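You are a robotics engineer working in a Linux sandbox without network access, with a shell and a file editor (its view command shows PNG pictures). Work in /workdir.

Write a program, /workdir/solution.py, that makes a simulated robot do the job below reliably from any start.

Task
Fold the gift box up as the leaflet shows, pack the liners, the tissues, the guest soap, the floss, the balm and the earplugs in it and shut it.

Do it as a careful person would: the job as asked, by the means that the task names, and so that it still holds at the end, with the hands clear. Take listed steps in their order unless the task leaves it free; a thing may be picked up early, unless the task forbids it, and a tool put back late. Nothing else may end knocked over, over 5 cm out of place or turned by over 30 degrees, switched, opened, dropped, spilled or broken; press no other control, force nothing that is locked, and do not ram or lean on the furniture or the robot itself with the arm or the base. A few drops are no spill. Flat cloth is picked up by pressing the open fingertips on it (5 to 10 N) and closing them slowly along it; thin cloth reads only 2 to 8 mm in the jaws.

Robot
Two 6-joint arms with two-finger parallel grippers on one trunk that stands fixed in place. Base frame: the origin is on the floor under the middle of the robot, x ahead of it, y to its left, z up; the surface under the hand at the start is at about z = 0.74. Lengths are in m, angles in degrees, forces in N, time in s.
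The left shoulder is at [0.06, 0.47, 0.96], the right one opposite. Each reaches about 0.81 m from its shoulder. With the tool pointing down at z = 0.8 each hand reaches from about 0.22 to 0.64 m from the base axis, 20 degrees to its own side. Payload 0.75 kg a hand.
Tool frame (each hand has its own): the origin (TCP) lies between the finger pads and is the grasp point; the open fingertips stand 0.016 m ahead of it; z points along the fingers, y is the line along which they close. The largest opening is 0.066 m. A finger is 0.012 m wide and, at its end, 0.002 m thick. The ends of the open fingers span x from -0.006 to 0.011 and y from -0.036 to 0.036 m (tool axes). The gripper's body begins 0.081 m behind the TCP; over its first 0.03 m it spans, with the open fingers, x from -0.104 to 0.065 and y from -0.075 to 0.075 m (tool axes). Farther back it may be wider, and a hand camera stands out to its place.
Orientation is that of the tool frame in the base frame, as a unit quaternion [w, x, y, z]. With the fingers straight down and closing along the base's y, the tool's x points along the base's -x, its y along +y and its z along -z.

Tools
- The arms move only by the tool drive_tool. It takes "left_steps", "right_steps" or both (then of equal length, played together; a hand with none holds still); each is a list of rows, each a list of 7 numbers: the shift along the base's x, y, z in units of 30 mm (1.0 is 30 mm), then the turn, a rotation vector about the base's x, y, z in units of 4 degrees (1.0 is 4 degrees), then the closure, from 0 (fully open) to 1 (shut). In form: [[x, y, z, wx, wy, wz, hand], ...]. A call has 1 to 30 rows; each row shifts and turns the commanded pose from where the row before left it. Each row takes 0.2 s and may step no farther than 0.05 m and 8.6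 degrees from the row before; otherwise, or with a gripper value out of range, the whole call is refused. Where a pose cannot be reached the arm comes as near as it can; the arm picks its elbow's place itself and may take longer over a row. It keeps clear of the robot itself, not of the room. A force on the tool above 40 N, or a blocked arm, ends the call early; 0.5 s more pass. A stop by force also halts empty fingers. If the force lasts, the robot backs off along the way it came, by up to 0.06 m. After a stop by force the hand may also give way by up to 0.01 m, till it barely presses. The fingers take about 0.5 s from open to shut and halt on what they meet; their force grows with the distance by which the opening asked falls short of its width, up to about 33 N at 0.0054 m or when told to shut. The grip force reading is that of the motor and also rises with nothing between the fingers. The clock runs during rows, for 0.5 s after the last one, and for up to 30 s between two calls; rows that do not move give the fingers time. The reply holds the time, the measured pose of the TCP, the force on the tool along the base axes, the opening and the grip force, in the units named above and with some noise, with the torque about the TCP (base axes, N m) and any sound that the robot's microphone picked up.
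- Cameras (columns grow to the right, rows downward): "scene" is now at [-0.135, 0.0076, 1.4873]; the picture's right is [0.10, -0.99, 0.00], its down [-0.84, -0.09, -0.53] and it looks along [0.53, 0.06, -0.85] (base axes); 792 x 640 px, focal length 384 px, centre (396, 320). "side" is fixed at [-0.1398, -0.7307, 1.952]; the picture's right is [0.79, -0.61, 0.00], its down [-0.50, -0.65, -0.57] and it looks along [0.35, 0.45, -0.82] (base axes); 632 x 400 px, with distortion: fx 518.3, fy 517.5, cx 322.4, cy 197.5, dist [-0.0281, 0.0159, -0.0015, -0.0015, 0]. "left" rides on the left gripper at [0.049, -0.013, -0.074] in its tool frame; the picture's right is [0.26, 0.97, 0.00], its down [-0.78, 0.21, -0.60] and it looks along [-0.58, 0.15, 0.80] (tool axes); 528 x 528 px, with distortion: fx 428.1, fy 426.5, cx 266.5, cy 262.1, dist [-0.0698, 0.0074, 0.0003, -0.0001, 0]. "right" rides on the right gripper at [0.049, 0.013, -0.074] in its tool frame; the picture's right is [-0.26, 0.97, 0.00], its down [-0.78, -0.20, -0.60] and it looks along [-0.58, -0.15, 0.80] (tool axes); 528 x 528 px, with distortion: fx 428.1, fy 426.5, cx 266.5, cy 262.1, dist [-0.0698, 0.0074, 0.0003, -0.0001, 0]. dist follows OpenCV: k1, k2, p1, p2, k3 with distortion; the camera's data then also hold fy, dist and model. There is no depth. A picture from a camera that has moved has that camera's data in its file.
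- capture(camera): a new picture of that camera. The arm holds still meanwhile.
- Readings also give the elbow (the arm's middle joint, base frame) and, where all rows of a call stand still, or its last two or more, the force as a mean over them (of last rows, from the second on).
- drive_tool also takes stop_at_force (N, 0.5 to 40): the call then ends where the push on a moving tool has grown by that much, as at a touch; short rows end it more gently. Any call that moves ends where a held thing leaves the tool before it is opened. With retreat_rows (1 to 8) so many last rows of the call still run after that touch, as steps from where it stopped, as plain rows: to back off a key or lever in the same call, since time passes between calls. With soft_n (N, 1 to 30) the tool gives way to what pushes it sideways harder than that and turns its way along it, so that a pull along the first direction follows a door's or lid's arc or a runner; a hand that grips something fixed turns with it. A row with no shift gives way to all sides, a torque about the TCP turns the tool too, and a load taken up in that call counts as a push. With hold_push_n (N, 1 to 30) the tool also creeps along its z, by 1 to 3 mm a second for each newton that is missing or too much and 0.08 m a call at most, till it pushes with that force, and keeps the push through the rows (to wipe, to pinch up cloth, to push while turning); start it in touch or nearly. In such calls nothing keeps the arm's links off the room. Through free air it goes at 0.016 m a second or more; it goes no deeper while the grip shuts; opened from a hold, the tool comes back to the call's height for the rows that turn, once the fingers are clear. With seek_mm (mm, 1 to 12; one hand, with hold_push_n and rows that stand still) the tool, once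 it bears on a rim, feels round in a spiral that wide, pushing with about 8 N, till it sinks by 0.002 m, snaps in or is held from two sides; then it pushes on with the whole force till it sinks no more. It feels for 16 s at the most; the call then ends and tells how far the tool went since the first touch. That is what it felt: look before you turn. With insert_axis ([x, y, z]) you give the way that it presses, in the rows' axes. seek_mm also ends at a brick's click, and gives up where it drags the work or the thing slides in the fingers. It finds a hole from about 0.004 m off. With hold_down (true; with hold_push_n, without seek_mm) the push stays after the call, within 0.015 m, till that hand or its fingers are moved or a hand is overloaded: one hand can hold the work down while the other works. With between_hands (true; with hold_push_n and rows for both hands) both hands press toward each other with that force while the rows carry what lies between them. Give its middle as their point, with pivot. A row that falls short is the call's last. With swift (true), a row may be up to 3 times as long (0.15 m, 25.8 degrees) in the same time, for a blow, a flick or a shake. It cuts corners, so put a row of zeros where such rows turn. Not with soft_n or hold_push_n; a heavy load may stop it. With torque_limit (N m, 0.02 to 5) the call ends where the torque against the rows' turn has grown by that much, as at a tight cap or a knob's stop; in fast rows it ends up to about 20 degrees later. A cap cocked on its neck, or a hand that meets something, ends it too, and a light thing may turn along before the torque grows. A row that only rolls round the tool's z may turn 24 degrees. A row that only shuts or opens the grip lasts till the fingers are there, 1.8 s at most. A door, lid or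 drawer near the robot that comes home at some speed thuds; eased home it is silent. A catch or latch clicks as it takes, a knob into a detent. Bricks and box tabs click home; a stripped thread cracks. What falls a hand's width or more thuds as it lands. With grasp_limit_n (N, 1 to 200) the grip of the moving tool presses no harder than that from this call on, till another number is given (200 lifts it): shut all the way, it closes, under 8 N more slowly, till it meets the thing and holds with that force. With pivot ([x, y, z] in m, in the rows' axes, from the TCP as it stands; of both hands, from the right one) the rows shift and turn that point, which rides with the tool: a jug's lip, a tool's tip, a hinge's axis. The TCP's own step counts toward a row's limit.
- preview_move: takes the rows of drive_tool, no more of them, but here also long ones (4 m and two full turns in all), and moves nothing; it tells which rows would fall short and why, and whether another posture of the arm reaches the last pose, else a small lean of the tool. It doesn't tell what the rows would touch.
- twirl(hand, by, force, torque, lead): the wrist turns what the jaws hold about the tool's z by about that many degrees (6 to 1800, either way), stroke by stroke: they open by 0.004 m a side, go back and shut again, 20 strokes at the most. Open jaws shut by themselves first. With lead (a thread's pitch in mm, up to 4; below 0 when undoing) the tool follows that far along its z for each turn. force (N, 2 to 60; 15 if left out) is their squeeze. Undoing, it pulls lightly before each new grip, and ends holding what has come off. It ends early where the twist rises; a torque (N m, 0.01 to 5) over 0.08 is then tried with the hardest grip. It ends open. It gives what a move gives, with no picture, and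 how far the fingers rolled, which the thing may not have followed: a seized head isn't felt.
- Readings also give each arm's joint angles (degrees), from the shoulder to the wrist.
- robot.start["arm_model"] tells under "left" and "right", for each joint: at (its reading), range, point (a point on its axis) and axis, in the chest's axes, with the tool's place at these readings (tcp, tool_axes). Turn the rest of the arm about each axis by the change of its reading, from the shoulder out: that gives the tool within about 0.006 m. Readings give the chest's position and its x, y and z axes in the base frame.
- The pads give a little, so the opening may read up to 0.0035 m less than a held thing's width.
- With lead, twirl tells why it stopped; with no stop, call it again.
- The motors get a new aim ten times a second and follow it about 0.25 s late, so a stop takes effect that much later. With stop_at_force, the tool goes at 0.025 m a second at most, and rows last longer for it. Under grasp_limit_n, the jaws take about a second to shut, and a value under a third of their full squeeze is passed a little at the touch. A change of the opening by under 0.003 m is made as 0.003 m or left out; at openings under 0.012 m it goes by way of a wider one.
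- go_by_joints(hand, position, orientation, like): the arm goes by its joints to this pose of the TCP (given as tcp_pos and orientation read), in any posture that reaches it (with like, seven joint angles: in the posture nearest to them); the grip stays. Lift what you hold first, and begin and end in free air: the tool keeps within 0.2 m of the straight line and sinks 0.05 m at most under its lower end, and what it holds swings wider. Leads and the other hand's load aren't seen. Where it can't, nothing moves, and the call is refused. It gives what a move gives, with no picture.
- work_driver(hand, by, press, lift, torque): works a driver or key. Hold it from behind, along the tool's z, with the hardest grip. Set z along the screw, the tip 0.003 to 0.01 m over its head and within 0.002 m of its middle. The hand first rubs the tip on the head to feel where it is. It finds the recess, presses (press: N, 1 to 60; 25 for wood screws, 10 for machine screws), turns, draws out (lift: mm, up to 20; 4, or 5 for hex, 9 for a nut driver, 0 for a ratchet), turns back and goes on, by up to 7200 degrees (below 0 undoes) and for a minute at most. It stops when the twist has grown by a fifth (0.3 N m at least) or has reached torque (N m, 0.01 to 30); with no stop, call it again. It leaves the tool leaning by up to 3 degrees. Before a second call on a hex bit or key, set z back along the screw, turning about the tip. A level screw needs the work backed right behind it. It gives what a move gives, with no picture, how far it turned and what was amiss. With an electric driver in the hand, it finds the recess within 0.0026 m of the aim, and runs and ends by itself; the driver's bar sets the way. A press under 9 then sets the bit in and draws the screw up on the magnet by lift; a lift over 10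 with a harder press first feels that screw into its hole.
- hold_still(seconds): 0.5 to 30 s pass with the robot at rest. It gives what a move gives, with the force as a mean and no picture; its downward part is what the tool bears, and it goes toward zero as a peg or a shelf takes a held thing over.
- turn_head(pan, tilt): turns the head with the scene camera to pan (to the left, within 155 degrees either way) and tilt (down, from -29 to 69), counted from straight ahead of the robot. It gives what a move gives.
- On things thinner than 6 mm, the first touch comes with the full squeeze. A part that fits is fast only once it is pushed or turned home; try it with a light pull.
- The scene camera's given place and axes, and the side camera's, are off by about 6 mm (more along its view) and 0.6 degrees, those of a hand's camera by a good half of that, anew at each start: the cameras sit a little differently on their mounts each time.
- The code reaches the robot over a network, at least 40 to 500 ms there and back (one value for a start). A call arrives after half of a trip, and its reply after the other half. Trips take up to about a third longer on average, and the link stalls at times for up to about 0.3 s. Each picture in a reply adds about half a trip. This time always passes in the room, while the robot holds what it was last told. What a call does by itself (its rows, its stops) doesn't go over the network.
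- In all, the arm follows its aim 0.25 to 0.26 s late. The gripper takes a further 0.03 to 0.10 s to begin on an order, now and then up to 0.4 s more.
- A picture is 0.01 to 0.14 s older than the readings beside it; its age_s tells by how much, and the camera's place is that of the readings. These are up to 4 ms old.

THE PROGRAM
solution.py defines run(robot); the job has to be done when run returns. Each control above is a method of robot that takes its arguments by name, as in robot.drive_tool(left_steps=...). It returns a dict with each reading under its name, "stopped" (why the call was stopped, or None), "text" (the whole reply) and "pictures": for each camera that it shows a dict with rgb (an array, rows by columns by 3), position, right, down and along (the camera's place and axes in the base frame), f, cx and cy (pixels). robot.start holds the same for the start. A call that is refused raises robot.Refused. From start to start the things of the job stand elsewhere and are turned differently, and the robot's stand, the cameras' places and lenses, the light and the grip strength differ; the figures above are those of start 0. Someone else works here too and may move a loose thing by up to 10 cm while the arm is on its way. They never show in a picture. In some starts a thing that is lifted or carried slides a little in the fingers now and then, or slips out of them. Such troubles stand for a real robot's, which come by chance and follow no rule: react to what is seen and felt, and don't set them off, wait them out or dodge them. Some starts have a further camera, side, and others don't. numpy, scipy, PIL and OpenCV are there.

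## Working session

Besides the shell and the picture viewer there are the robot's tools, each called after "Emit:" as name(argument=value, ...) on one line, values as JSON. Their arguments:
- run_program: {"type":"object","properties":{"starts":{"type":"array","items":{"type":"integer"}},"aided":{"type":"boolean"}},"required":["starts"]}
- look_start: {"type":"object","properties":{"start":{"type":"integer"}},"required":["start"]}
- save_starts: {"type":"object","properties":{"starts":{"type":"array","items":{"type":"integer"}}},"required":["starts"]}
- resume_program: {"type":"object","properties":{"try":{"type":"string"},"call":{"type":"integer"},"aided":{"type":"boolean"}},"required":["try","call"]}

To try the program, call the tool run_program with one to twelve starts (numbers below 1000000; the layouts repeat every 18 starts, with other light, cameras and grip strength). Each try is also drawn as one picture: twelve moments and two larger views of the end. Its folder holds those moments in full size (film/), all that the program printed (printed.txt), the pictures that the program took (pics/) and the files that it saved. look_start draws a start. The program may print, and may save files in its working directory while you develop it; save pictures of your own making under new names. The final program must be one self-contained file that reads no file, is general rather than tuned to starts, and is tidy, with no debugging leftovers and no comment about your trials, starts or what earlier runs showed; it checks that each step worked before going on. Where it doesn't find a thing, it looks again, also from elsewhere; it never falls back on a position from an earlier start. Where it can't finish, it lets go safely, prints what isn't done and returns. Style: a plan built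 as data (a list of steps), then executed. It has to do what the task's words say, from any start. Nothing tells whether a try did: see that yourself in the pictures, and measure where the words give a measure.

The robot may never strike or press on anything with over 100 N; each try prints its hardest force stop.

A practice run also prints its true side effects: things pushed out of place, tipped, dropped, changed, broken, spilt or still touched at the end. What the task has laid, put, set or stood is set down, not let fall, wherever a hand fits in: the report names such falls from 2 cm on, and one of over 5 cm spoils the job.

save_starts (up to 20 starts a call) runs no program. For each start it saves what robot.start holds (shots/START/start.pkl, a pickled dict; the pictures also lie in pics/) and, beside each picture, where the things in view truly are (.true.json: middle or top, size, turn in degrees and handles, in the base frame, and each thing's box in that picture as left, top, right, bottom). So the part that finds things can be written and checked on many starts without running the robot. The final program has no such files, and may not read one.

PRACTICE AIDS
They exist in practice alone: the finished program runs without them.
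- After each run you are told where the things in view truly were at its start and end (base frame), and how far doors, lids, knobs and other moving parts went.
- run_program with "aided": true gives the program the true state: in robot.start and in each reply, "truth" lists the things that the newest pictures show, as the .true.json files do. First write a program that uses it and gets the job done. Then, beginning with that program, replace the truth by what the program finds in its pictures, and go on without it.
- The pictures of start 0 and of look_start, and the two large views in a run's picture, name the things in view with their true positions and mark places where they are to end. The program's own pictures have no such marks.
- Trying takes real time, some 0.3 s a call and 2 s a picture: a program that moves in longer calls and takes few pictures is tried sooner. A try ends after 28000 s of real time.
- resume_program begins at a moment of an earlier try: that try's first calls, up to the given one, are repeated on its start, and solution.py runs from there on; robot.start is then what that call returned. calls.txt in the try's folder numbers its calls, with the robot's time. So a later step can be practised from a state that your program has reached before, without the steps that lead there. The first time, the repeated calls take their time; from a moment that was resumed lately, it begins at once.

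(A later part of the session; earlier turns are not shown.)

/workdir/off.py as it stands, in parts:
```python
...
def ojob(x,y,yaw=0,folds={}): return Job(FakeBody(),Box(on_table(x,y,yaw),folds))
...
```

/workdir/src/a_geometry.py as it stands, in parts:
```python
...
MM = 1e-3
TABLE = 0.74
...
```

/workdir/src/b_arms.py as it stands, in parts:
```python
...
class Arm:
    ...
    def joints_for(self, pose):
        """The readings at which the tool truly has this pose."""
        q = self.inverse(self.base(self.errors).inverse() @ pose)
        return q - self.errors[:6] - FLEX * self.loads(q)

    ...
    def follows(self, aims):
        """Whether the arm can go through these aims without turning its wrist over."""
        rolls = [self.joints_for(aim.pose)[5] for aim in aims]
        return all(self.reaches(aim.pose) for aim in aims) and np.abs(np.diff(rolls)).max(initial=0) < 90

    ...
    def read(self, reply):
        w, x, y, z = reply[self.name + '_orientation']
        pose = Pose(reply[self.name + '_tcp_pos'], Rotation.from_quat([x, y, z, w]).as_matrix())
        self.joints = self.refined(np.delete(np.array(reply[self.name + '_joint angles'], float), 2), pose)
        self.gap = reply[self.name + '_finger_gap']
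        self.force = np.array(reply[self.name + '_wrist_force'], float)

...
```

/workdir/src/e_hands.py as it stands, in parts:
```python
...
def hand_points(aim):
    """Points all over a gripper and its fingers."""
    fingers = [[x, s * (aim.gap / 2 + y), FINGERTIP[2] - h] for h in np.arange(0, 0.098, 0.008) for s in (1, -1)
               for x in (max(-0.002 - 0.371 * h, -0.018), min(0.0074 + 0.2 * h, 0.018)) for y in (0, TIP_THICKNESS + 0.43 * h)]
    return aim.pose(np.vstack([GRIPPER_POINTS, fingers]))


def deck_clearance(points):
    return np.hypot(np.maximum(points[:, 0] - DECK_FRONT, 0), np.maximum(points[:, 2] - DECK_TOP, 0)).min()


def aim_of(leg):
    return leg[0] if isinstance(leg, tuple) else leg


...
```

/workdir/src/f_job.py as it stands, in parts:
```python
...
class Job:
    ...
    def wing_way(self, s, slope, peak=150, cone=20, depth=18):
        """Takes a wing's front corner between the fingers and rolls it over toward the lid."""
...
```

```bash
cd /workdir; cat src/f_job.py; cat exp.py; cat off.py t23.py t26.py; cat lg
```

```text
# ------------------------------------------------------------------ folding

SIDE_WIDTH, INNER_WIDTH = 50.5 * MM, 49 * MM
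SIGN = {1: '+', -1: '-'}
CLEAR = TABLE + 0.11        # a TCP this high passes over the walls


def through(at, keys, counts):
    """The aims along straight stretches between rows of key values, so many to each stretch."""
    return [at(*(a + k / count * (b - a))) for a, b, count in zip(keys, keys[1:], counts) for k in range(1, count + 1)]


class Job:
    """The hands' work on the box."""

    def __init__(self, body, box):
        self.body, self.box, self.left, self.right = body, box, body.left, body.right

    def move(self, ways, **options):
        self.body.move(ways, **options)

    def other(self, arm):
        return self.left if arm is self.right else self.right

    @staticmethod
    def pressing(arm, aim, force, height=CLEAR):
        """The way down to an aim at which the fingers press."""
        return arm.way_to(aim, height) + [(aim.shifted(UP * 0.01), 0.02), (aim, 0.004), aim.shifted(-UP * MM).pushing(-UP * force)]

    @staticmethod
    def lifting(arm, height=CLEAR):
        aim = arm.aim.pushing((0, 0, 0))
        return [(aim.shifted(UP * 0.01), 0.005), aim.shifted(UP * max(0.011, height - aim.pose.p[2]))]

    def stand_off(self, *arms, height=CLEAR):
        """Lifts hands off and takes them to their own sides."""
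        self.move({arm: self.lifting(arm, height) for arm in arms})
        self.move({arm: arm.way_to(Aim(Pose((0.33, -0.12 + arm.side * 0.36, height + 0.04), DOWN), 0.04), height) for arm in arms})

    def hold(self, arm, spots, way, boxes=(), force=18):
        """Presses the box down at one of the spots, out of the way that the other hand will go."""
        card = np.vstack([box.raised_points() for box in (self.box, *boxes)])
        aim = holding_aim(arm, [(self.box.pose([x * MM, y * MM, CARD]), gap * MM) for x, y, gap in spots], way, card)
        self.move({arm: self.pressing(arm, aim, force)})

    def against(self, worker, way, share=0.7, **options):
        """Moves one hand while the other, which holds the box, pushes against it."""
        holder = self.other(worker)
        rest = holder.aim.pushing(holder.aim.push * UP)
        counter = [rest.pushing(rest.push - share * aim_of(leg).push * [1, 1, 0]) for leg in way]
        self.move({worker: way, holder: counter}, **options)

    def drag(self, goal, spots):
        """Slides the box over the table under the hands."""
        axes = {arm: reaching_axes(arm, max(goal(spot), self.box.pose(spot), key=lambda p: np.linalg.norm(p - arm.shoulder)), 12)
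                for arm, spot in spots.items()}
        self.move({arm: self.pressing(arm, fingertip_at(self.box.pose(spot), axes[arm]), 8) for arm, spot in spots.items()})
        ways = {arm: [] for arm in spots}
        for share in (0.1, 0.4, 0.7, 1.0):
            for arm, spot in spots.items():
                drag = 3 * unit(goal(spot) - self.box.pose(spot))
                ways[arm].append(fingertip_at(self.box.pose.toward(goal, share)(spot) - UP * MM, axes[arm], push=drag - 8 * UP))
        self.move(ways, step=0.01)
        self.box = Box(goal, self.box.folds)
        self.stand_off(*spots)

    def slide(self, arm, goal):
        """Slides the box under the hand that holds it."""
        motion = goal @ self.box.pose.inverse()
        push = arm.aim.push * UP * 0.6
        self.move({arm: [arm.aim.pushing(push), Aim(motion @ arm.aim.pose, arm.aim.gap, push + 3 * unit(goal.p - self.box.pose.p))]}, step=0.01)
        self.move({arm: [arm.aim.pushing(push / 0.6)]})
        self.box = Box(goal, self.box.folds)

    def ear_way(self, end, s, peak=135):
        """Takes an ear's far end between the fingers, low down, and turns it well past square."""
        arm, name = self.right, end + ' ear' + SIGN[s]
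        crease, first = Crease(self.box, name, s * 0.111), self.box.folds[name]
        sense = np.sign(crease.axis @ UP)

        def at(angle, limits, back=0.0, force=0.0):
            skew = np.clip(angle - np.interp(angle, [60, 140], [0, 22]), *limits) - angle
            R = hand_axes(-sense * crease.tangent(angle + skew) * [1, 1, 0])
            point = crease.outside(angle, 0.046) - (back + abs(np.sin(np.radians(skew))) * TIP_WIDTH / 2) * crease.tangent(angle)
            return fingertip_at(point, R, sense, 0.013 + 2 * back + 0.0002 * max(skew, 0), force * crease.tangent(angle))

        choices = [limits for cut in range(0, 55, 3) for limits in ((cut - 3, 180), (-10, 125 - cut))]
        limits = next((limits for limits in choices if arm.follows([at(first, limits, 9 * MM)] + [at(angle, limits) for angle in span(first, peak, 10)])), None)
        if limits is None:
            raise Trouble('an ear is out of reach')
        start, last = at(first, limits, 9 * MM), at(65, limits, 9 * MM)
        return ([start.shifted(crease.axis * sense * 0.045), (start, 0.012)]
                + [at(angle, limits, force=np.interp(angle, [0, 140], [0.5, 2])) for angle in span(first, peak, 8)] + [at(peak, limits, force=2)]
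                + [at(angle, limits) for angle in span(peak, 85, 14)] + [last, last.shifted(UP * 0.055)])

    def squeeze_way(self, end, s, first=50):
        """Sweeps a folded ear on with one finger and squeezes it flat against its side, so that it springs back to square."""
        outboard = s * self.box.pose.R[:, 0]
        R = hand_axes(self.box.pose.R[:, 0] * (1 if end == 'front' else -1))

        def at(angle, back=0.0, force=0.0):
            box = self.box.changed({'side' + SIGN[s]: np.interp(angle, [70, 150], [84, 95])})
            crease = Crease(box, end + ' ear' + SIGN[s], s * 0.131)
            ahead = crease.tangent(angle)
            pad = crease.outside(angle, 0.039) - ahead * (back + np.abs(ahead @ R) @ [9 * MM, 4 * MM, 0]) + outboard * 4 * MM
            gap = (crease.origin - pad) @ outboard + np.interp(angle, [105, 135], [22, 3]) * MM
            return fingertip_at(pad, R, -np.sign(R[:, 1] @ outboard), max(gap, 0.013), force * ahead * abs(ahead @ R[:, 0]))

        start, last = at(first, 5 * MM), at(85, 5 * MM)
        return ([start.shifted(UP * 0.035), (start, 0.012)] + [at(angle, force=3) for angle in span(first, 165, 9)]
                + [at(175).opened(0)] * 5 + [at(angle) for angle in span(160, 95, 13)] + [last, last.shifted(UP * 0.05)])

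    def work(self, arm, way, height=CLEAR, **options):
        self.move({arm: arm.way_to(aim_of(way[0]), height)})
        self.against(arm, way, **options)

    def across(self, crease):
        """The box's axis that runs across a crease, and which finger is the outer one when they close along it."""
        closing = self.box.pose.R @ np.round(np.abs(self.box.pose.R.T @ crease.out))
        return closing, np.sign(closing @ crease.out)

    def pry_ways(self, name, width, along, peak, push, lift, roll=0.2):
        """The ways to press a finger's pad against a flat panel's edge, and to flick the panel up by it."""
        crease = Crease(self.box, name, along)
        closing, finger = self.across(crease)

        def at(angle, beyond=0.0, radial=0.0, down=0.0):
            force = -radial * crease.radial(angle) + min(angle / 25, 1) * lift * crease.tangent(angle) - down * UP
            return fingertip_at(crease.outside(angle, width + beyond), hand_axes(closing, crease.out * (3 - roll * angle)), finger, 0.055, force)

        touch = [at(0, 6 * MM).shifted(UP * 0.03), (at(0, 6 * MM).shifted(UP * 0.01), 0.02), (at(0, 6 * MM, down=4), 0.004),
                 (at(0, 0, 3, 4), 0.003), at(0, 0, push, 4)]
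        flick = ([at(0, 0, push, 4)] * 2 + [at(angle, 0, push) for angle in span(0, peak, np.degrees(7 * MM / width))]
                 + [at(peak, 0, push), at(peak * 0.83, 0, push), at(peak * 0.67, 0, push / 2), at(peak * 0.55, 0, 1), at(peak * 0.42, 10 * MM)])
        return touch, flick + [flick[-1].shifted(UP * 0.04)]

    def pry(self, arm, name, touch, flick):
        out = Crease(self.box, name).out
        self.work(arm, touch)
        miss = out * (out @ (arm.pose.p - arm.aim.pose.p))
        self.against(arm, [aim.shifted(miss) for aim in flick])

    def side_way(self, s, peak=147):
        """Takes a side by its raised edge and bends it over as far as it goes, so that it springs back to upright."""
        name = 'side' + SIGN[s]
        crease, first = Crease(self.box, name, -0.01), self.box.folds[name]

        def at(angle, share=1.0):
            R = hand_axes(self.box.pose.R[:, 0], crease.out * np.interp(angle, [40, 90], [2, 12]))
            if angle < 80:
                point = crease.outside(angle, SIDE_WIDTH) - 11 * MM * UP
                point[2] = max(point[2], TABLE + MM)
            else:
                point = crease.outside(angle, SIDE_WIDTH - 10 * MM)
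            force = np.interp(angle, [0, 90], [2, 4.5]) * crease.tangent(angle) - np.interp(angle, [30, 70], [4, 0]) * crease.radial(angle)
            return fingertip_at(point, R, s, np.interp(angle, [70, 125], [0.055, 0.02]), force * share)

        start, last = at(first, 0).shifted(crease.out * 0.012), at(70, 0)
        return ([start.shifted(UP * 0.04), (start, 0.01), (at(first), 0.004)] + [at(angle) for angle in span(first, peak, 7)]
                + [at(peak, share=4)] * 12 + [at(peak)] + [at(angle, 0) for angle in span(peak, 70, 9)] + [last.shifted(UP * 0.05)])

    def side_grip(self, arm, s, along=0.0, lean=0.0):
        """The aim, with open fingers, at which they would close on an upright side."""
        upright = self.box.changed({'side' + SIGN[s]: 90})
        R = hand_axes(self.box.pose.R[:, 0] * -arm.side, self.box.pose.R[:, 1] * arm.side * lean)
        return fingertip_at(upright.frames()['side' + SIGN[s]]([s * 0.126, along, CARD / 2]), R, gap=0.04)

    def straighten_way(self, arm, s):
        """Pinches a side, which leaves it as upright as its crease will stay."""
        grip = self.side_grip(arm, s)
        return [grip.shifted(UP * 0.05), (grip, 0.015)] + [grip.opened(0)] * 6 + [grip] * 3 + [grip.shifted(UP * 0.05)]

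    def front_state(self, front, rolled):
        inner = np.interp(rolled, [0, 60, 130, 180], [0, 58, 115, 90])
        return self.box.changed({'front': front, 'rim': rolled - inner, 'inner': inner})

    def tilt_ways(self, arm, name, s, along, peak=64, lean=45):
        """Takes a side by its top and tips the floor up about the crease of a wall that the other hand keeps flat.
        The first way ends where the crease is slack again, the second lays the box down."""
        crease = Crease(self.box, name)
        R = hand_axes(self.box.pose.R[:, 0] * -arm.side, -crease.out * lean)
        upright = self.box.changed({'side' + SIGN[s]: 88})
        grip = fingertip_at(upright.frames()['side' + SIGN[s]]([s * 0.126, along, CARD / 2]), R, gap=0.04)

        def at(angle, force=0.0):
            return Aim(about(crease.origin, crease.axis, -angle) @ grip.pose, 0.0, force * (turn(crease.axis, -angle) @ UP))

        rest = 0.5 * peak
        return ([grip.shifted(UP * 0.05), (grip, 0.015)] + [at(0)] * 4 + [at(angle, min(angle / 10, 2)) for angle in span(0, peak, 5)]
                + [at(peak, 2)] * 6 + [at(angle) for angle in span(peak, rest, 6)],
                [at(angle) for angle in span(rest, 0, 5)] + [grip] * 3 + [grip.shifted(UP * 0.07)])

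    def curl_way(self):
        """With one fingertip on the front wall and the other finger under the inner wall's edge, rolls the wall top
        far over, so that it stays curled."""
        front, rim = self.box.folds['front'], self.box.folds['rim'] + self.box.folds['inner']
        forward = self.box.pose.R[:, 1]

        def at(front, rim, slope, wider, raised, force):
            frames = self.box.changed({'front': front, 'rim': rim, 'inner': 0}).frames()
            point = frames['front']([-0.01, 0.117, CARD + raised * MM])
            R = hand_axes(forward, forward * (90 - slope))
            gap = (frames['inner']([0, 0.1823, 0]) - point) @ R[:, 1] + wider * MM
            return fingertip_at(point, R, -1, min(gap, OPENING), -UP * force)

        slope = max(63, front + rim + 25)
        keys = np.array([[front, rim, slope, 12, 6, 0], [front, rim, slope, 0, 0, 3], [front - 8, 85, 134, 0, 0, 7], [15, 131, 146, 0, 0, 5]])
        start, last = at(*keys[0]), at(front - 8, 72, 105, 22, 5, 0)
        return ([start.shifted(-start.pose.R[:, 2] * 0.07), (start, 0.015)] + through(at, keys, (2, 12, 7)) + [at(*keys[-1])] * 8
                + [at(front - 8, 85, 125, 4, 0, 2), last, last.shifted(UP * 0.07)])

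    def lock_way(self):
        """Leans the curled inner wall over with one finger, stands the front wall up with the other, presses the
        inner wall down over the ears, and squeezes the two walls together."""
        first = [self.box.folds[name] for name in ('front', 'rim', 'inner')]
        forward, across = self.box.pose.R[:, 1], self.box.pose.R[:, 0]

        def at(front, rim, inner, radius, wider, inward, down):
            state = self.box.changed({'front': front, 'rim': rim, 'inner': inner})
            crease = Crease(state, 'inner')
            point = crease.outside(inner, radius * MM)
            lean = np.interp(front + rim + inner, [147, 185, 230, 270], [50, 17, 6, 0])
            R = hand_axes(forward, forward * lean - across * np.interp(lean, [0, 25], [20, 8]))
            wall = Crease(state, 'front')
            normal = -wall.tangent(front)
            gap = np.clip((wall.outside(front, 0) - point) @ normal / (R[:, 1] @ normal) + wider * MM, 0, OPENING)
            return fingertip_at(point, R, -1, gap, -inward * forward - down * UP)

        keys = np.array([[*first, 38, 22, 0, 0], [48, 94, 2, 40, 8, 1, 1], [58, 86, 2, 41, 0, 3, 0], [84, 64, 0, 42, -1, 4, 0],
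                         [89, 80, 12, 42, 0, 0, 5], [90, 82, 38, 43, 1, 0, 6], [90, 85, 60, 44, 2, 0, 7]])
        start = at(*keys[0]).shifted(forward * 0.012)
        return [start.shifted(UP * 0.03), (start, 0.015)] + through(at, keys, (6, 2, 5, 5, 4, 4))

    def pinch_way(self):
        """Reaches down to the floor astride the front wall and the inner wall, and squeezes them together."""
        R = hand_axes(self.box.pose.R[:, 1], -self.box.pose.R[:, 0] * 20)

        def at(gap, down):
            return fingertip_at(self.box.pose([0, 0.079 - gap / 2, CARD + MM]), R, gap=gap, push=-UP * down)

        return [at(0.036, 7)] * 3 + [at(gap, 3) for gap in (0.028, 0.02, 0.012)] + [at(0.011, 2).opened(0)] * 3

    def wing_way(self, s, slope, peak=150, cone=20, depth=18):
        """Takes a wing's front corner between the fingers and rolls it over toward the lid."""
        arm, name = self.right, 'wing' + SIGN[s]
        first, lid = self.box.folds[name], self.box.folds['lid']

        def at(angle, flip, slope=slope, gap=0.0):
            frame = self.box.changed({'back': slope - lid, name: angle}).frames()[name]
            along = frame.R @ rot_z(s * cone) @ [0, 1, 0]
            closing = flip * frame.R[:, 2]
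            R = np.array([np.cross(closing, along), closing, along]).T
            return Aim(Pose(frame([s * 0.127, -0.252 + depth * MM, CARD / 2]) - R @ (FINGERTIP * [1, 0, 1]), R), gap)

        def way(flip):
            start, last = at(first, flip, self.box.folds['back'] + lid, 0.05), at(80, flip, gap=0.03)
            return ([start.shifted(-start.pose.R[:, 2] * 0.05), (start, 0.015)] + [start.opened(0)] * 4
                    + [at(angle, flip) for angle in span(first, peak, 6.4)] + [at(peak, flip)] * 5
                    + [at(angle, flip) for angle in span(peak, 80, 8)] + [last] * 3 + [last.shifted(-last.pose.R[:, 2] * 0.06)])

        return [way(flip) for flip in (1, -1)]

    def lid_aim(self, box, slope, x=0.0, reach=0.2358, overlap=0.024, lean=None, gap=0.06):
        """The aim that has the edge of the straight lid lying on the rear finger's pad."""
        forward = box.pose.R[:, 1]
        R = hand_axes(forward * [1, 1, 0], -unit(forward * [1, 1, 0]) * (np.clip(80 - slope, 0, 55) if lean is None else lean))
        edge = Crease(box, 'back', x).outside(slope, reach)
        return Aim(Pose(edge + overlap * R[:, 2] - R @ [FINGERTIP[0], -gap / 2, FINGERTIP[2]], R), gap)

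    @staticmethod
    def flap_aim(box, gap=0.0, pull=0.0, flip=1, depth=22):
        """The aim that has the flap's edge straight between the fingers."""
        frame = box.frames()['flap']
        R = np.array([np.cross(flip * frame.R[:, 2], frame.R[:, 1]), flip * frame.R[:, 2], frame.R[:, 1]]).T
        return Aim(Pose(frame([0, -0.3123 + depth * MM, CARD / 2]) - R @ (FINGERTIP * [1, 0, 1]), R), gap, -pull * R[:, 2])

    def raise_ways(self, tip=20):
        """One hand tips the box forward by a side; the other takes the flap and swings the back wall up by it."""
        grip = self.side_grip(self.left, -1, -0.02, 30)

        def tipped(angle):
            return about(self.box.pose([0, HALF_DEPTH, 0]), self.box.pose.R[:, 0], -angle)

        def held(angle, back=0.0, pull=0.0, press=0.0):
            return Aim(tipped(angle) @ grip.pose, 0.0, -UP * press - at(angle, back, pull).push)

        def at(angle, back, pull=0.0, press=0.0):
            return self.flap_aim(Box(tipped(angle) @ self.box.pose, {**self.box.folds, 'back': back}), pull=pull)

        start = at(tip - 2, -3).opened(OPENING)
        keys, counts = np.array([[tip - 2, -3, 0, 0], [tip - 2, -3, 6, 0], [0, 28, 6, 5], [0, 42, 1, 8], [0, 97, 0, 8], [0, 97, 0, 8], [0, 60, 0, 8]]), (2, 8, 3, 9, 2, 6)
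        return ([(grip, 0.015)] + [held(0)] * 4 + [held(angle) for angle in span(0, tip, 3)],
                [start.shifted(-start.pose.R[:, 2] * 0.05), (start, 0.015)] + [start.opened(0)] * 4,
                through(held, keys, counts), through(at, keys, counts))

    # ---- steps

    def bring(self, x, y, spots=((0, -20, 60),)):
        self.hold(self.right, spots, [self.left.aim])
        self.slide(self.right, on_table(x, y, 0))
        self.stand_off(self.right, height=TABLE + 0.14)
        self.see()

    def fold_ear(self, end, s):
        spots = [(0, 55, 60), (-s * 30, 102, 60)] if end == 'back' else [(-s * 55, 158, 60), (-s * 72, 165, 35)]
        fold, squeeze = self.ear_way(end, s), self.squeeze_way(end, s)
        self.hold(self.left, spots, fold + squeeze)
        self.work(self.right, fold)
        self.work(self.right, squeeze, TABLE + 0.08, grasp_limit_n=15)
        self.see()
        self.stand_off(self.left, self.right)

    def raise_front(self):
        up, down = self.tilt_ways(self.right, 'front', 1, -0.01)
        crease = Crease(self.box, 'front')
        boxes = [Box(about(crease.origin, crease.axis, -angle) @ self.box.pose, {**self.box.folds, 'front': angle}) for angle in (25, 50, 64)]
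        self.hold(self.left, [(0, 106, 24)], up, boxes)
        self.work(self.right, up, grasp_limit_n=200)
        self.stand_off(self.left)
        self.move({self.right: down})
        self.see()

    def curl_top(self):
        way = self.curl_way()
        self.move({self.right: self.right.way_to(aim_of(way[0]), CLEAR)})
        self.move({self.right: way})
        self.see()
        self.stand_off(self.right, height=TABLE + 0.14)

    def lock_front(self):
        left, right, pose = self.left, self.right, self.box.pose
        self.move({right: self.pressing(right, fingertip_at(pose([0, -0.045, CARD]), hand_axes(pose.R[:, 0], -pose.R[:, 1] * 28), gap=0.04), 18)})
        way = self.lock_way()
        self.move({left: left.way_to(aim_of(way[0]), CLEAR)})
        self.against(left, way[:8])
        self.against(left, way[8:] + self.pinch_way())
        self.seat_tabs()
        self.stand_off(left, right)
        self.see()

    def seat_tabs(self):
        """Eases the pinch on the double wall while pushing it down, then presses on its top, till the tabs click."""
        left, pose, before = self.left, self.box.pose, self.body.clicks
        pinch = left.aim.pushing((0, 0, 0))
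        self.move({left: [pinch] * 4}, grasp_limit_n=10)
        self.move({left: [pinch] * 3 + [pinch.shifted(UP * 0.007)] * 3 + [pinch.shifted(UP * 0.003).pushing(-UP * 7)] * 6 + [pinch] * 2}, grasp_limit_n=4)
        self.note('seated')
        self.move({left: [pinch.opened(0.016)] * 4 + [pinch.opened(0.03), pinch.opened(0.03).shifted(UP * 0.07)]}, grasp_limit_n=200)
        if self.body.clicks == before:
            top = fingertip_at(pose([0, 0.072, 0.054]), hand_axes(pose.R[:, 0], pose.R[:, 1] * 20), gap=0.02)
            self.move({left: self.pressing(left, top, 10, TABLE + 0.08) + [top.pushing(-UP * 10)] * 2})
        return self.body.clicks > before
def run(robot):
    j=resume(robot,'073_start16/D'); L,R=j.left,j.right
    j.cams=('scene',); j.see('begin')
    a,b,c,d=j.raise_ways()
    j.move({L:L.way_to(aim_of(a[0]),CLEAR)+a, R:R.way_to(b[0],CLEAR)},grasp_limit_n=200); j.note('tipped')
    j.move({R:b}); j.note('pinched')
    j.move({L:c[:13],R:d[:13]}); j.note('broken')
    j.move({L:c[13:24],R:d[13:24]}); j.note('up')
    j.move({L:c[24:],R:d[24:]}); j.note('rest')
    o=R.aim.opened(.05); j.move({R:[o]*3+[o.shifted(-o.pose.R[:,2]*.05)]}); j.note('off',('scene','right'))
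    j.see('end'); j.save('back')
# offline harness
exec(''.join(open(f).read() for f in sorted(__import__('glob').glob('/workdir/src/[a-x]_*.py'))))
class FakeBody:
    def __init__(s):
        s.left,s.right=Arm('left'),Arm('right'); s.arms={'left':s.left,'right':s.right}
def ojob(x,y,yaw=0,folds={}): return Job(FakeBody(),Box(on_table(x,y,yaw),folds))
def report(tag,j,holder,spots,way,boxes=()):
    t=time.time(); card=np.vstack([b.raised_points() for b in (j.box,*boxes)]); w=j.other(holder)
    try: a=holding_aim(holder,[(j.box.pose([x*MM,y*MM,CARD]),g*MM) for x,y,g in spots],way,card)
    except Trouble as e: print(tag,e); return
    c=np.array([clearance(a,aim_of(l)) for l in way]); z=-a.pose.R[:,2]
    print(tag,'spot',j.box.pose.inverse()(a.pose([FINGERTIP[0],0,FINGERTIP[2]]))[:2]/MM,'lean %.0f az %.0f'%(np.degrees(np.arccos(z[2])),np.degrees(np.arctan2(z[1],z[0]))),'flip',np.sign(a.pose.R[:,0]@(z*[1,1,0])),'hands/deck',c.min(0),'card',round(cKDTree(card).query(hand_points(a))[0].min()/MM) if len(card) else 0,'unreach',[i for i,l in enumerate(way) if not w.reaches(aim_of(l).pose)],len(way),'%.1fs'%(time.time()-t))
exec(open('off.py').read())
F={'side+':75,'side-':75,'front ear+':76,'front ear-':76,'back ear+':72,'back ear-':72}
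def show(j,arm,way):
    for l in way:
        a=aim_of(l); P=hand_points(a); z=-(j.box.pose.R.T@a.pose.R[:,2])
        print(j.box.pose.inverse()(a.pose([[FINGERTIP[0],s*a.gap/2,FINGERTIP[2]] for s in (-1,1)]))[:,1:].ravel()/MM, round(a.gap/MM),'lean %.0f'%np.degrees(np.arctan2(z[1],z[2])),'low',round((P[:len(GRIPPER_POINTS),2].min()-TABLE)/MM),'deck',round(deck_clearance(P)/MM), arm.reaches(a.pose), arm.joints_for(a.pose))
if __name__=='__main__':
    j=ojob(.354,-.215,4,F); t,f=j.pry_ways('front',.1058,-.02,36,5,1.2,0.); show(j,j.left,t+f); report('pry',j,j.right,[(0,-20,60)],t+f)
    j=ojob(.354,-.215,4,{**F,'front':12}); w=j.raise_front_way(); show(j,j.left,w[::3]); report('raise',j,j.right,[(0,-20,60),(0,-45,50)],w)
    j=ojob(.354,-.215,4,{**F,'front':45,'rim':2}); w=j.curl_way(); show(j,j.right,w)
    j=ojob(.335,-.13,0,{**F,'front':38,'rim':62,'inner':10}); w=j.lock_way(); show(j,j.left,w); report('lock',j,j.right,[(0,-45,50),(0,-55,35)],w)
exec(open('t23.py').read().split("if __name__")[0])
F={'side+':89,'side-':89,'front ear+':90,'front ear-':90,'back ear+':85,'back ear-':90,'front':90,'rim':90,'inner':90,'back':30}
j=ojob(.385,-.125,0,F); R=j.right
for s in (1,-1):
  for slope in (30,45):
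    for w in j.wing_way(s,slope,160):
        Q=np.array([R.joints_for(aim_of(a).pose) for a in w]); P=np.vstack([hand_points(aim_of(a)) for a in w])
        print(s,slope,R.follows([aim_of(a) for a in w]),'min',Q.min(0),'max',Q.max(0),'low',round((P[:,2].min()-TABLE)/MM),'deck',round(deck_clearance(P)/MM))
#!/bin/bash
cat $(ls -dt /workdir/runs/* | head -1)/log.txt
```

```bash
cd /workdir; cat src/d_sight.py; cat show.py; ls runs | tail -5; ls runs/074_start16 runs/074_start16/pics | head -60; cat runs/074_start16/log.txt
```

```text
# ------------------------------------------------------------------- sight

class Picture:
    """A camera's picture with its lens and its pose."""

    def __init__(self, data):
        self.rgb = np.asarray(data['rgb'])[..., :3].astype(np.float32)
        self.height, self.width = self.rgb.shape[:2]
        self.focal = np.array([data['f'], data.get('fy', data['f'])], float)
        self.centre = np.array([data['cx'], data['cy']], float)
        self.dist = np.array(data.get('dist', np.zeros(5)), float)
        axes = np.transpose([data['right'], data['down'], data['along']])
        self.given = self.pose = Pose(data['position'], Rotation.from_matrix(axes).as_matrix())
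        self.arm = self.joints = None
        soft = gaussian_filter(self.rgb, (0.6, 0.6, 0))
        self.bright = soft.max(2)
        self.red = 300 * (soft[..., 0] - soft[..., 1]) / (soft.sum(2) + 60)

    def project(self, points, pose=None):
        pose = pose or self.pose
        q = (np.asarray(points) - pose.p) @ pose.R
        depth = np.maximum(q[..., 2], 1e-3)
        x, y = np.clip(q[..., 0] / depth, -1.6, 1.6), np.clip(q[..., 1] / depth, -1.6, 1.6)
        k1, k2, p1, p2, k3 = self.dist
        r2 = x * x + y * y
        scale = 1 + r2 * (k1 + r2 * (k2 + r2 * k3))
        bent = np.stack([x * scale + 2 * p1 * x * y + p2 * (r2 + 2 * x * x),
                         y * scale + p1 * (r2 + 2 * y * y) + 2 * p2 * x * y], -1)
        return bent * self.focal + self.centre

    def on_plane(self, pixels, height):
        """Where the pixels' rays meet a level plane."""
        matrix = np.array([[self.focal[0], 0, self.centre[0]], [0, self.focal[1], self.centre[1]], [0, 0, 1]])
        flat = cv2.undistortPoints(np.asarray(pixels, float).reshape(-1, 1, 2), matrix, self.dist).reshape(-1, 2)
        rays = np.c_[flat, np.ones(len(flat))] @ self.pose.R.T
        return self.pose.p + rays * ((height - self.pose.p[2]) / np.minimum(rays[:, 2:], -1e-3))

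    def shows(self, pixels, margin=3):
        return np.all((pixels > margin) & (pixels < [self.width - 1 - margin, self.height - 1 - margin]), -1)

    def card_masks(self):
        """Pixels of the card's colour, and dark ones (the robot), behind which anything may be."""
        level = np.percentile(self.bright, 85)
        dark = cv2.morphologyEx((self.bright < 0.42 * level).astype(np.uint8), cv2.MORPH_OPEN, np.ones((5, 5)))
        red, green, blue = np.moveaxis(gaussian_filter(self.rgb, (1, 1, 0)), 2, 0)
        card = (self.red > 9) & (blue - green > -0.55 * (red - green)) & (dark == 0)
        return card, dark > 0


def sample(image, pixels, order=1):
    return map_coordinates(image, [pixels[..., 1], pixels[..., 0]], order=order, mode='nearest')


def find_steps(image, pixels, normals, reach, blind=None):
    """The steepest fall of an image along each normal: where it is and how steep."""
    offsets = np.arange(-reach - 1, reach + 1.01, 0.25)
    probes = pixels[:, None] + normals[:, None] * offsets[None, :, None]
    values = sample(image, probes)
    fall = values[:, :-4] - values[:, 4:]
    if blind is not None:
        fall = fall * (sample(blind, probes[:, 2:-2], 0) == 0)
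    best, peak = fall.argmax(1), fall.max(1)
    near = np.abs(np.arange(fall.shape[1]) - best[:, None]) < 8
    weight = np.clip(fall - 0.6 * peak[:, None], 0, None) * near
    shift = weight @ offsets[2:-2] / (weight.sum(1) + 1e-9)
    return pixels + normals * shift[:, None], peak


def search_blank(picture):
    """The flat blank's pose by trying its outline at every turn and place on the table, and the match."""
    cell = 4 * MM
    xs, ys = np.arange(-0.15, 1.0, cell), np.arange(-0.95, 0.7, cell)
    grid = np.stack([*np.meshgrid(xs, ys), np.full((len(ys), len(xs)), TABLE)], -1)
    pixels = picture.project(grid)
    card, dark = picture.card_masks()
    evidence = sample(np.where(card, 1.0, np.where(dark, 0.0, -1.0)), pixels) * picture.shows(pixels)
    mask, corner = flat_mask(cell, 0.025)
    shape = mask - 0.5 * (cv2.dilate(mask, np.ones((11, 11), np.uint8)) - mask)
    half, best = 92, (-np.inf, None)
    for yaw in np.arange(-180, 180, 3.0):
        R = rot_z(yaw)[:2, :2]
        template = cv2.warpAffine(shape.astype(np.float32), np.c_[R, R @ corner / cell + half], (2 * half + 1,) * 2)
        scores = cv2.matchTemplate(evidence.astype(np.float32), template, cv2.TM_CCORR)
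        _, score, _, (column, row) = cv2.minMaxLoc(scores)
        if score > best[0]:
            best = (score, on_table(xs[column + half], ys[row + half], yaw))
    return best[1], best[0] / mask.sum()


def match_flat(picture, blank, reaches):
    """Fits the camera's pose to the flat blank's edges. Gives the matches and their typical miss in pixels."""
    points, normals = FLAT_EDGES
    start = blank.inverse() @ picture.pose
    blind = cv2.dilate(picture.card_masks()[1].astype(np.uint8), np.ones((7, 7), np.uint8))
    change = np.zeros(6)

    def camera(v):
        return Pose(start.p + v[3:] * MM, from_vector(v[:3]) @ start.R)

    for reach in reaches:
        pixels = picture.project(points, camera(change))
        across = unit(picture.project(points + 1e-4 * normals, camera(change)) - pixels)
        found, peak = find_steps(picture.red, pixels, across, reach, blind)
        good = picture.shows(pixels, 5) & (peak > 3.5)
        if good.sum() < 25:
            return None, np.inf
        matches = points[good], found[good], across[good]

        def misses(v):
            return np.r_[edge_misses(picture, camera(v), matches), v[:3] * reach * 0.04, v[3:] * reach * 0.012]

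        change = least_squares(misses, change, loss='cauchy', f_scale=max(0.3, reach / 5), max_nfev=15).x
    return matches, np.median(np.abs(edge_misses(picture, camera(change), matches)))


def edge_misses(picture, camera, matches):
    points, found, across = matches
    return np.sum((picture.project(points, camera) - found) * across, 1)


def finger_edges():
    """Points on the open fingers' outline as a hand's camera sees it, with the outline's direction."""
    points, directions = [], []
    for s in (1, -1):
        far, near = np.array([-2.16, s * 33.14, 16.6]), np.array([7.36, s * 33.1, 16.4])
        outer = np.array([7.36, s * 36.96, 16.4])
        far_edge, outer_edge = np.array([-0.371, s * 0.105, -1]), np.array([0.201, s * 0.433, -1])
        points += [far + far_edge * t for t in np.linspace(3, 30, 10)]
        points += [far + (near - far) * t for t in np.linspace(0.15, 0.85, 8)]
        points += [outer + outer_edge * t for t in np.linspace(3, 14, 8)]
        directions += [s * far_edge] * 10 + [s * (far - near)] * 8 + [-s * outer_edge] * 8
    return np.array(points) * MM, unit(directions) * MM


def match_fingers(arm, pictures):
    """Finds the open fingers, the only thing that is dark in all of a hand's pictures."""
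    picture, brightest = pictures[0], np.max([p.bright for p in pictures], 0)
    points, directions = finger_edges()
    darkness = -np.minimum(brightest, 0.6 * np.percentile(brightest, 70))
    errors = arm.errors.copy()

    def outline(errors):
        pixels = picture.project(points, arm.mount(errors))
        along = unit(picture.project(points + 0.1 * directions, arm.mount(errors)) - pixels)
        return pixels, np.c_[-along[:, 1], along[:, 0]]

    shifts = np.stack(np.meshgrid(*[np.arange(-12, 12.1, 1.0)] * 3), -1).reshape(-1, 3)
    errors[9:12] = 0
    across = outline(errors)[1]
    tried = picture.project(points[None] - shifts[:, None] * MM, arm.mount(errors))
    errors[9:12] = shifts[np.argmax((sample(darkness, tried - 4 * across) - sample(darkness, tried + 4 * across)).sum(1))]
    for reach in (7, 4, 3):
        pixels, across = outline(errors)
        found, peak = find_steps(darkness, pixels, across, reach)
        good = picture.shows(pixels) & (peak > 10)
        matches = points[good], found[good], across[good]

        def misses(shift):
            return np.r_[edge_misses(picture, arm.mount(np.r_[errors[:9], shift]), matches), 0.05 * shift]

        errors[9:12] = least_squares(misses, errors[9:12], loss='cauchy', f_scale=max(0.5, reach / 4)).x
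    return matches


ERROR_SPREAD = np.array([1.2, 0.7, 0.8, 3.5, 2.0, 2.5, 0.25, 0.25, 0.25, 4.0, 4.0, 4.0, 3.0, 3.0, 2.0, 0.3, 0.3])


def calibrate(arms, views, blank, fingers):
    """Fits the arms' errors and the blank's pose to all matched hand pictures. Gives the pose and the misses."""
    first = np.array([blank.p[0] / MM, blank.p[1] / MM, yaw_of(blank)])
    bent = [picture.joints + FLEX * picture.arm.loads(picture.joints) for picture, _ in views]

    def view_misses(x):
        back = on_table(x[0] * MM, x[1] * MM, x[2]).inverse()
        errors = dict(zip(arms, x[3:].reshape(len(arms), -1)))
        ends = {arm: (back @ arm.base(errors[arm]), arm.mount(errors[arm])) for arm in arms}
        for (picture, matches), q in zip(views, bent):
            base, mount = ends[picture.arm]
            yield edge_misses(picture, base @ picture.arm.forward(q + errors[picture.arm][:6]) @ mount, matches)

    def misses(x):
        parts = [miss * min(1.0, np.sqrt(40 / len(miss))) for miss in view_misses(x)] + [(x[:3] - first) / [30, 30, 6]]
        for arm, errors in zip(arms, x[3:].reshape(len(arms), -1)):
            parts.append(errors / ERROR_SPREAD)
            if arm in fingers:
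                picture, matches = fingers[arm]
                parts.append(0.7 * edge_misses(picture, arm.mount(errors), matches))
        return np.concatenate(parts)

    x = least_squares(misses, np.r_[first, np.concatenate([arm.errors for arm in arms])], loss='soft_l1', max_nfev=20).x
    for arm, errors in zip(arms, x[3:].reshape(len(arms), -1)):
        arm.errors = errors
    return on_table(x[0] * MM, x[1] * MM, x[2]), [np.median(np.abs(miss)) for miss in view_misses(x)]

import sys,glob,cv2,numpy as np,os
# show.py pattern cols scale [first last]  -> v/a.png from the newest run (or RUN=...)
d=os.environ.get('RUN') or sorted(glob.glob('/workdir/runs/*'),key=os.path.getmtime)[-1]
F=sorted(f for p in sys.argv[1].split(',') for f in glob.glob(f'{d}/pics/*{p}*.png') if '/000_' not in f); cols=int(sys.argv[2]); sc=float(sys.argv[3])
if len(sys.argv)>4: F=eval('F['+sys.argv[4]+']') if ':' in sys.argv[4] else [F[int(i)] for i in sys.argv[4].split(',')]
ims=[]
for f in F:
    im=cv2.imread(f)
    if 'left' in f or 'right' in f: im=cv2.rotate(im,cv2.ROTATE_180)
    elif 'scene' in f:
        c=eval(os.environ.get('CROP','(330,130,680,480)')); im=im[c[1]:c[3],c[0]:c[2]]
    im=cv2.resize(im,(int(528*sc),int(528*sc)),interpolation=cv2.INTER_AREA if im.shape[0]>528*sc else cv2.INTER_CUBIC); cv2.putText(im,os.path.basename(f)[:-4],(3,14),0,.5,(0,255,255),1); ims.append(im)
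while len(ims)%cols: ims.append(ims[0]*0)
cv2.imwrite('/workdir/v/a.png',np.vstack([np.hstack(ims[i:i+cols]) for i in range(0,len(ims),cols)]))
070_start16
071_start16
072_start16
073_start16
074_start16
runs/074_start16:
back.pkl
calls.txt
film
film.png
log.txt
pics
printed.txt
solution.py
wr.pkl

runs/074_start16/pics:
398_scene.json
398_scene.png
399_scene.json
399_scene.png
402_scene.json
402_scene.png
404_scene.json
404_scene.png
406_scene.json
406_scene.png
408_scene.json
408_scene.png
410_scene.json
410_scene.png
412_scene.json
412_scene.png
413_right.json
413_right.png
414_scene.json
414_scene.png
begin call 347 box [ 381.8 -120.9] 3.6 tilt 0 {'rim': 95.0, 'front': 89.4}
   tipped t 987 L [-3.1  0.3 -1.5] [ 5.3 -9.7 -8.7] 2 R [ 0.8 -2.2  5.5] [-5.3  3.8  3.1] 66 []
      call 350 box [ 381.7 -108.3] 3.2 tilt 19 {'side-': 89.8, 'back ear-': 94.6, 'inner': 84.2, 'rim': 94.9, 'front': 89.5, 'back': -1.3, 'back ear+': 85.3}
   pinched t 990 L [-2.6  0.8 -1.3] [ 3.2 -6.3 -6.5] 2 R [ 0.5 -1.7  3.7] [ 3.3 -3.8  4. ] 2 []
      call 352 box [ 381.9 -107.9] 3.5 tilt 19 {'side-': 89.8, 'flap': 0.9, 'back ear-': 94.6, 'lid': -1.8, 'inner': 84.2, 'rim': 94.9, 'front': 89.5, 'back': -3.3}
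   broken t 993 L [-0.4  1.6 -4. ] [-6.5 14.2 10.2] 2 R [ 0.6 -3.4  3.7] [ 9.9 -5.2 -2.9] 2 []
      call 354 box [ 385.8 -120.8] 2.8 tilt 1 {'side-': 89.8, 'flap': -1.7, 'back ear-': 94.6, 'lid': 12.9, 'rim': 94.9, 'front': 89.5, 'back': 32.1}
   up t 996 L [-0.3  1.2 -4. ] [-3.9 11.7 10.2] 2 R [ 2.7 -2.3  7.3] [-6.5 -8.2  2.3] 2 []
      call 356 box [ 385.9 -121. ] 3.1 tilt 0 {'side-': 89.8, 'flap': -0.7, 'back ear-': 94.6, 'lid': 14.6, 'back': 84.4, 'rim': 94.9, 'front': 89.5}
   rest t 998 L [-0.8  1.  -4.1] [-5.1 11.9 10.2] 2 R [ 2.6 -2.7  6.1] [ 4.7 -3.8 10.8] 2 []
      call 358 box [ 385.6 -121. ] 3.3 tilt 0 {'side-': 89.8, 'back ear-': 94.6, 'lid': 5.1, 'back': 55.7, 'rim': 94.9, 'front': 89.5}
   off t 1000 L [-1.   0.8 -4. ] [-2.8 10.3 10.6] 2 R [-1.6 -0.2  2.8] [-0.2  1.  -6. ] 50 []
      call 361 box [ 385.5 -120.8] 3.3 tilt 0 {'side-': 89.8, 'back ear-': 94.6, 'rim': 94.9, 'front': 89.5, 'back': 29.6, 'back ear+': 86.2, 'inner': 84.2}
end call 362 box [ 385.6 -120.9] 3.4 tilt 0 {'side-': 89.8, 'back ear-': 94.6, 'inner': 84.2, 'rim': 94.9, 'front': 89.5, 'back': 29.6, 'back ear+': 86.2}
saved back at call 362
```

View /workdir/start0/pics/000_scene.png

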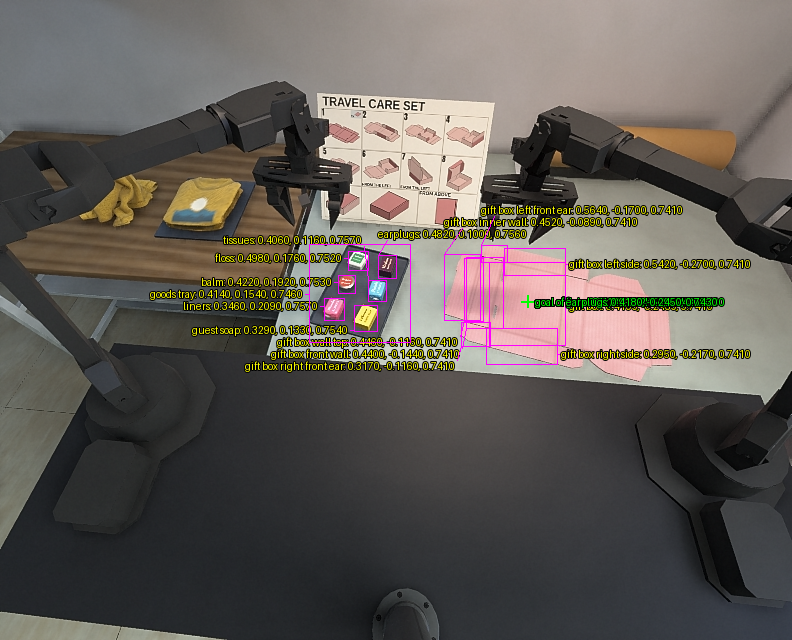

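```bash
cd /workdir; python3 -c "
import cv2,numpy as np
a=cv2.imread('runs/074_start16/pics/414_scene.png')[120:440,340:700]; a=cv2.resize(a,None,fx=2,fy=2,interpolation=cv2.INTER_CUBIC)
b=cv2.imread('runs/074_start16/pics/413_right.png'); b=cv2.resize(b,(640,640))
cv2.imwrite('v/a.png',np.hstack([a,b]))"; ls v; ls runs/074_start16/film
```

```text
a.png
b.png
00_948s.png
01_978s.png
02_978s.png
03_987s.png
04_990s.png
05_993s.png
06_993s.png
07_996s.png
08_998s.png
09_1001s.png
10_1001s.png
11_1001s.png
```

View /workdir/v/a.png

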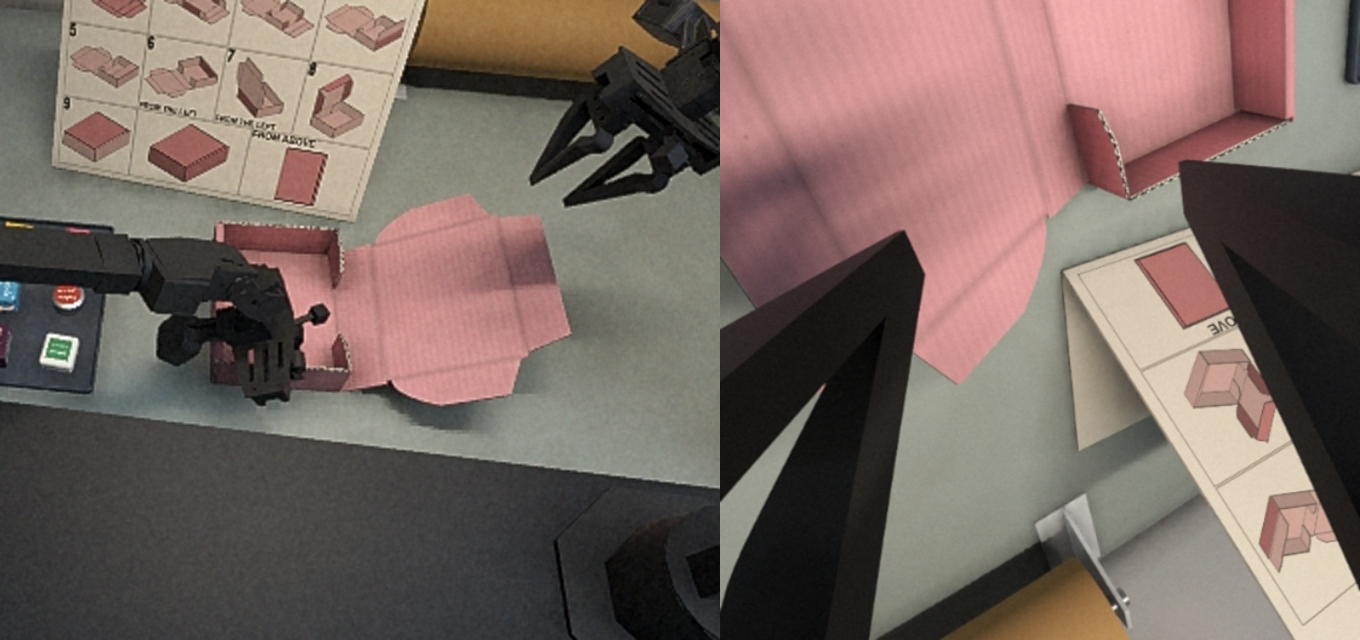

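```bash
cd /workdir; cat > t26.py <<'E'
exec(open('t23.py').read().split("if __name__")[0])
F={'side+':89,'side-':89,'front ear+':90,'front ear-':90,'back ear+':85,'back ear-':90,'front':90,'rim':90,'inner':90,'back':30}
for x in (.385,.40):
 j=ojob(x,-.125,0,F); R=j.right
 for s in (-1,):
  for slope in (30,50,65):
   for cone in (0,20):
    for w in j.wing_way(s,slope,160,cone):
        Q=np.array([R.joints_for(aim_of(a).pose) for a in w]); P=np.vstack([hand_points(aim_of(a)) for a in w])
        dk=np.array([deck_clearance(hand_points(aim_of(a))) for a in w])/MM
        print(x,s,slope,cone,R.follows([aim_of(a) for a in w]),'min',Q.min(0),'max',Q.max(0),'low',round((P[:,2].min()-TABLE)/MM),'deck',dk[[0,1,6,8,10,14,20]],dk.min().round())
E
python3 t26.py
```

```text
0.385 -1 30 0 True min [-26.2   8.7 140.8  56.2  63.3 -79. ] max [-10.3  20.4 150.8  70.   73.3  90.3] low 57 deck [29.9 15.6 15.6 21.8 28.2 32.4 48.7] 16.0
0.385 -1 30 0 False min [ -26.8    7.4  139.9   55.8   63.1 -179.6] max [ -9.6  20.4 151.8  70.1  73.6 173.3] low 57 deck [39.3 14.3 14.3 34.8 23.5 32.6 52.2] 14.0
0.385 -1 30 20 True min [ -38.   -11.9  126.9   48.6   44.  -106.5] max [  1.4  23.2 165.6  97.1  72.5 110. ] low 56 deck [ 1.4  0.   0.   0.   1.9 33.  75.8] 0.0
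0.385 -1 30 20 False min [ -38.7  -12.8  125.9   48.7   43.6 -170.2] max [  2.5  23.6 166.6  98.   72.7 178.5] low 56 deck [ 0.   0.   0.   0.   2.8 33.1 78.9] 0.0
0.385 -1 50 0 True min [-26.2 -15.2 139.4  46.7  48.6 -79. ] max [ 12.2  19.2 150.6  69.4  69.5 127.3] low 57 deck [29.9 15.6 71.7 75.7 79.8 88.3 98.6] 16.0
0.385 -1 50 0 False min [ -26.8  -15.8  138.3   46.7   48.4 -179.1] max [ 13.3  19.  151.6  69.4  69.4 173.6] low 57 deck [ 39.3  14.3  75.1  73.8  79.6  88.8 102.7] 14.0
0.385 -1 50 20 True min [ -38.   -22.1  123.6   20.8   21.6 -106.5] max [ 30.4  20.1 164.7  95.8  67.4 142.8] low 56 deck [  1.4   0.   50.   59.   73.2  92.4 114.3] 0.0
0.385 -1 50 20 False min [ -38.7  -22.8  122.5   20.5   20.7 -165.7] max [ 31.9  20.7 165.6  96.5  67.5 175.8] low 56 deck [  0.    0.   47.7  57.8  73.1  91.3 114.4] 0.0
0.385 -1 65 0 True min [-26.2 -16.5 129.8  26.7  43.9 -79. ] max [ 31.6  19.2 150.6  69.4  69.5 164.5] low 57 deck [ 29.9  15.6  88.9  91.   94.5 104.5 121.6] 16.0
0.385 -1 65 0 False min [ -26.8  -16.4  129.3   26.4   43.6 -172.5] max [ 32.7  19.  151.6  69.4  69.4 107.2] low 57 deck [ 39.3  14.3  89.   91.2  94.6 104.6 121.5] 14.0
0.385 -1 65 20 False min [ -38.   -22.6  114.4   -7.    19.3 -106.5] max [ 49.3  20.1 164.7  95.8  69.5 168.8] low 56 deck [  1.4   0.   86.1  89.6  93.2 103.7 122.3] 0.0
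0.385 -1 65 20 False min [ -38.7  -23.   113.3   -7.9   18.9 -139.4] max [ 50.6  20.7 165.6  96.5  69.7  83.1] low 56 deck [  0.    0.   84.3  87.1  91.6 103.2 122.3] 0.0
0.4 -1 30 0 True min [-24.6  10.3 137.8  57.1  63.9 -76.7] max [ -9.7  21.6 147.8  69.9  73.5  92.3] low 57 deck [39.8 30.6 30.6 32.2 43.2 43.4 59.7] 29.0
0.4 -1 30 0 False min [ -25.1    9.1  136.8   56.8   63.7 -177.7] max [ -9.1  21.7 148.9  70.   73.8 175.2] low 57 deck [39.3 14.3 14.3 37.6 38.5 43.7 62.5] 14.0
0.4 -1 30 20 True min [ -34.5   -9.1  123.5   48.7   44.1 -103.1] max [  1.3  24.8 162.8  97.   73.6 111.5] low 56 deck [11.   0.   0.  10.8 14.5 42.2 83.2] 0.0
0.4 -1 30 20 False min [ -35.1  -10.   122.5   48.9   43.8 -169.4] max [  2.3  25.2 163.8  97.9  73.8 179.3] low 56 deck [ 6.4  0.   0.   9.3 10.4 42.4 86. ] 0.0
0.4 -1 50 0 True min [-24.6 -12.3 136.4  46.7  49.1 -76.7] max [ 11.5  20.  147.7  69.4  70.  127.9] low 57 deck [ 39.8  30.6  76.4  84.7  86.3  97.2 111.4] 31.0
0.4 -1 50 0 False min [ -25.1  -12.9  135.3   46.7   48.9 -179.3] max [ 12.4  19.7 148.7  69.4  69.8 173.5] low 57 deck [ 39.3  14.3  85.9  82.   85.3  97.2 114.4] 14.0
0.4 -1 50 20 True min [ -34.5  -19.   120.3   21.1   22.5 -103.1] max [ 28.2  19.8 162.3  96.2  68.5 143.2] low 56 deck [ 11.    0.   50.6  63.1  74.6 102.8 127.5] 0.0
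0.4 -1 50 20 False min [ -35.1  -19.6  119.2   20.8   21.7 -170.3] max [ 29.6  20.2 163.2  96.9  68.7 171.8] low 56 deck [  6.4   0.   55.3  60.8  73.8 102.1 127.9] 0.0
0.4 -1 65 0 True min [-24.6 -13.8 127.4  26.9  44.6 -76.7] max [ 29.8  20.  147.7  69.4  70.  163.6] low 57 deck [ 39.8  30.6 101.6 103.5 106.9 117.  134.6] 31.0
0.4 -1 65 0 False min [ -25.1  -13.8  126.8   26.6   44.3 -174.3] max [ 30.9  19.7 148.7  69.4  69.8 108.9] low 57 deck [ 39.3  14.3 101.8 103.7 107.  117.  134.7] 14.0
0.4 -1 65 20 False min [ -34.5  -20.1  111.3   -5.3   19.3 -103.1] max [ 46.5  19.8 162.3  96.2  70.7 168.4] low 56 deck [ 11.    0.   86.4  97.2 104.3 115.5 135.4] 0.0
0.4 -1 65 20 False min [ -35.1  -20.5  110.2   -6.    18.8 -147.4] max [ 47.8  20.2 163.2  96.9  70.9  85.3] low 56 deck [  6.4   0.   90.7  96.7 101.3 114.3 135.4] 0.0
```

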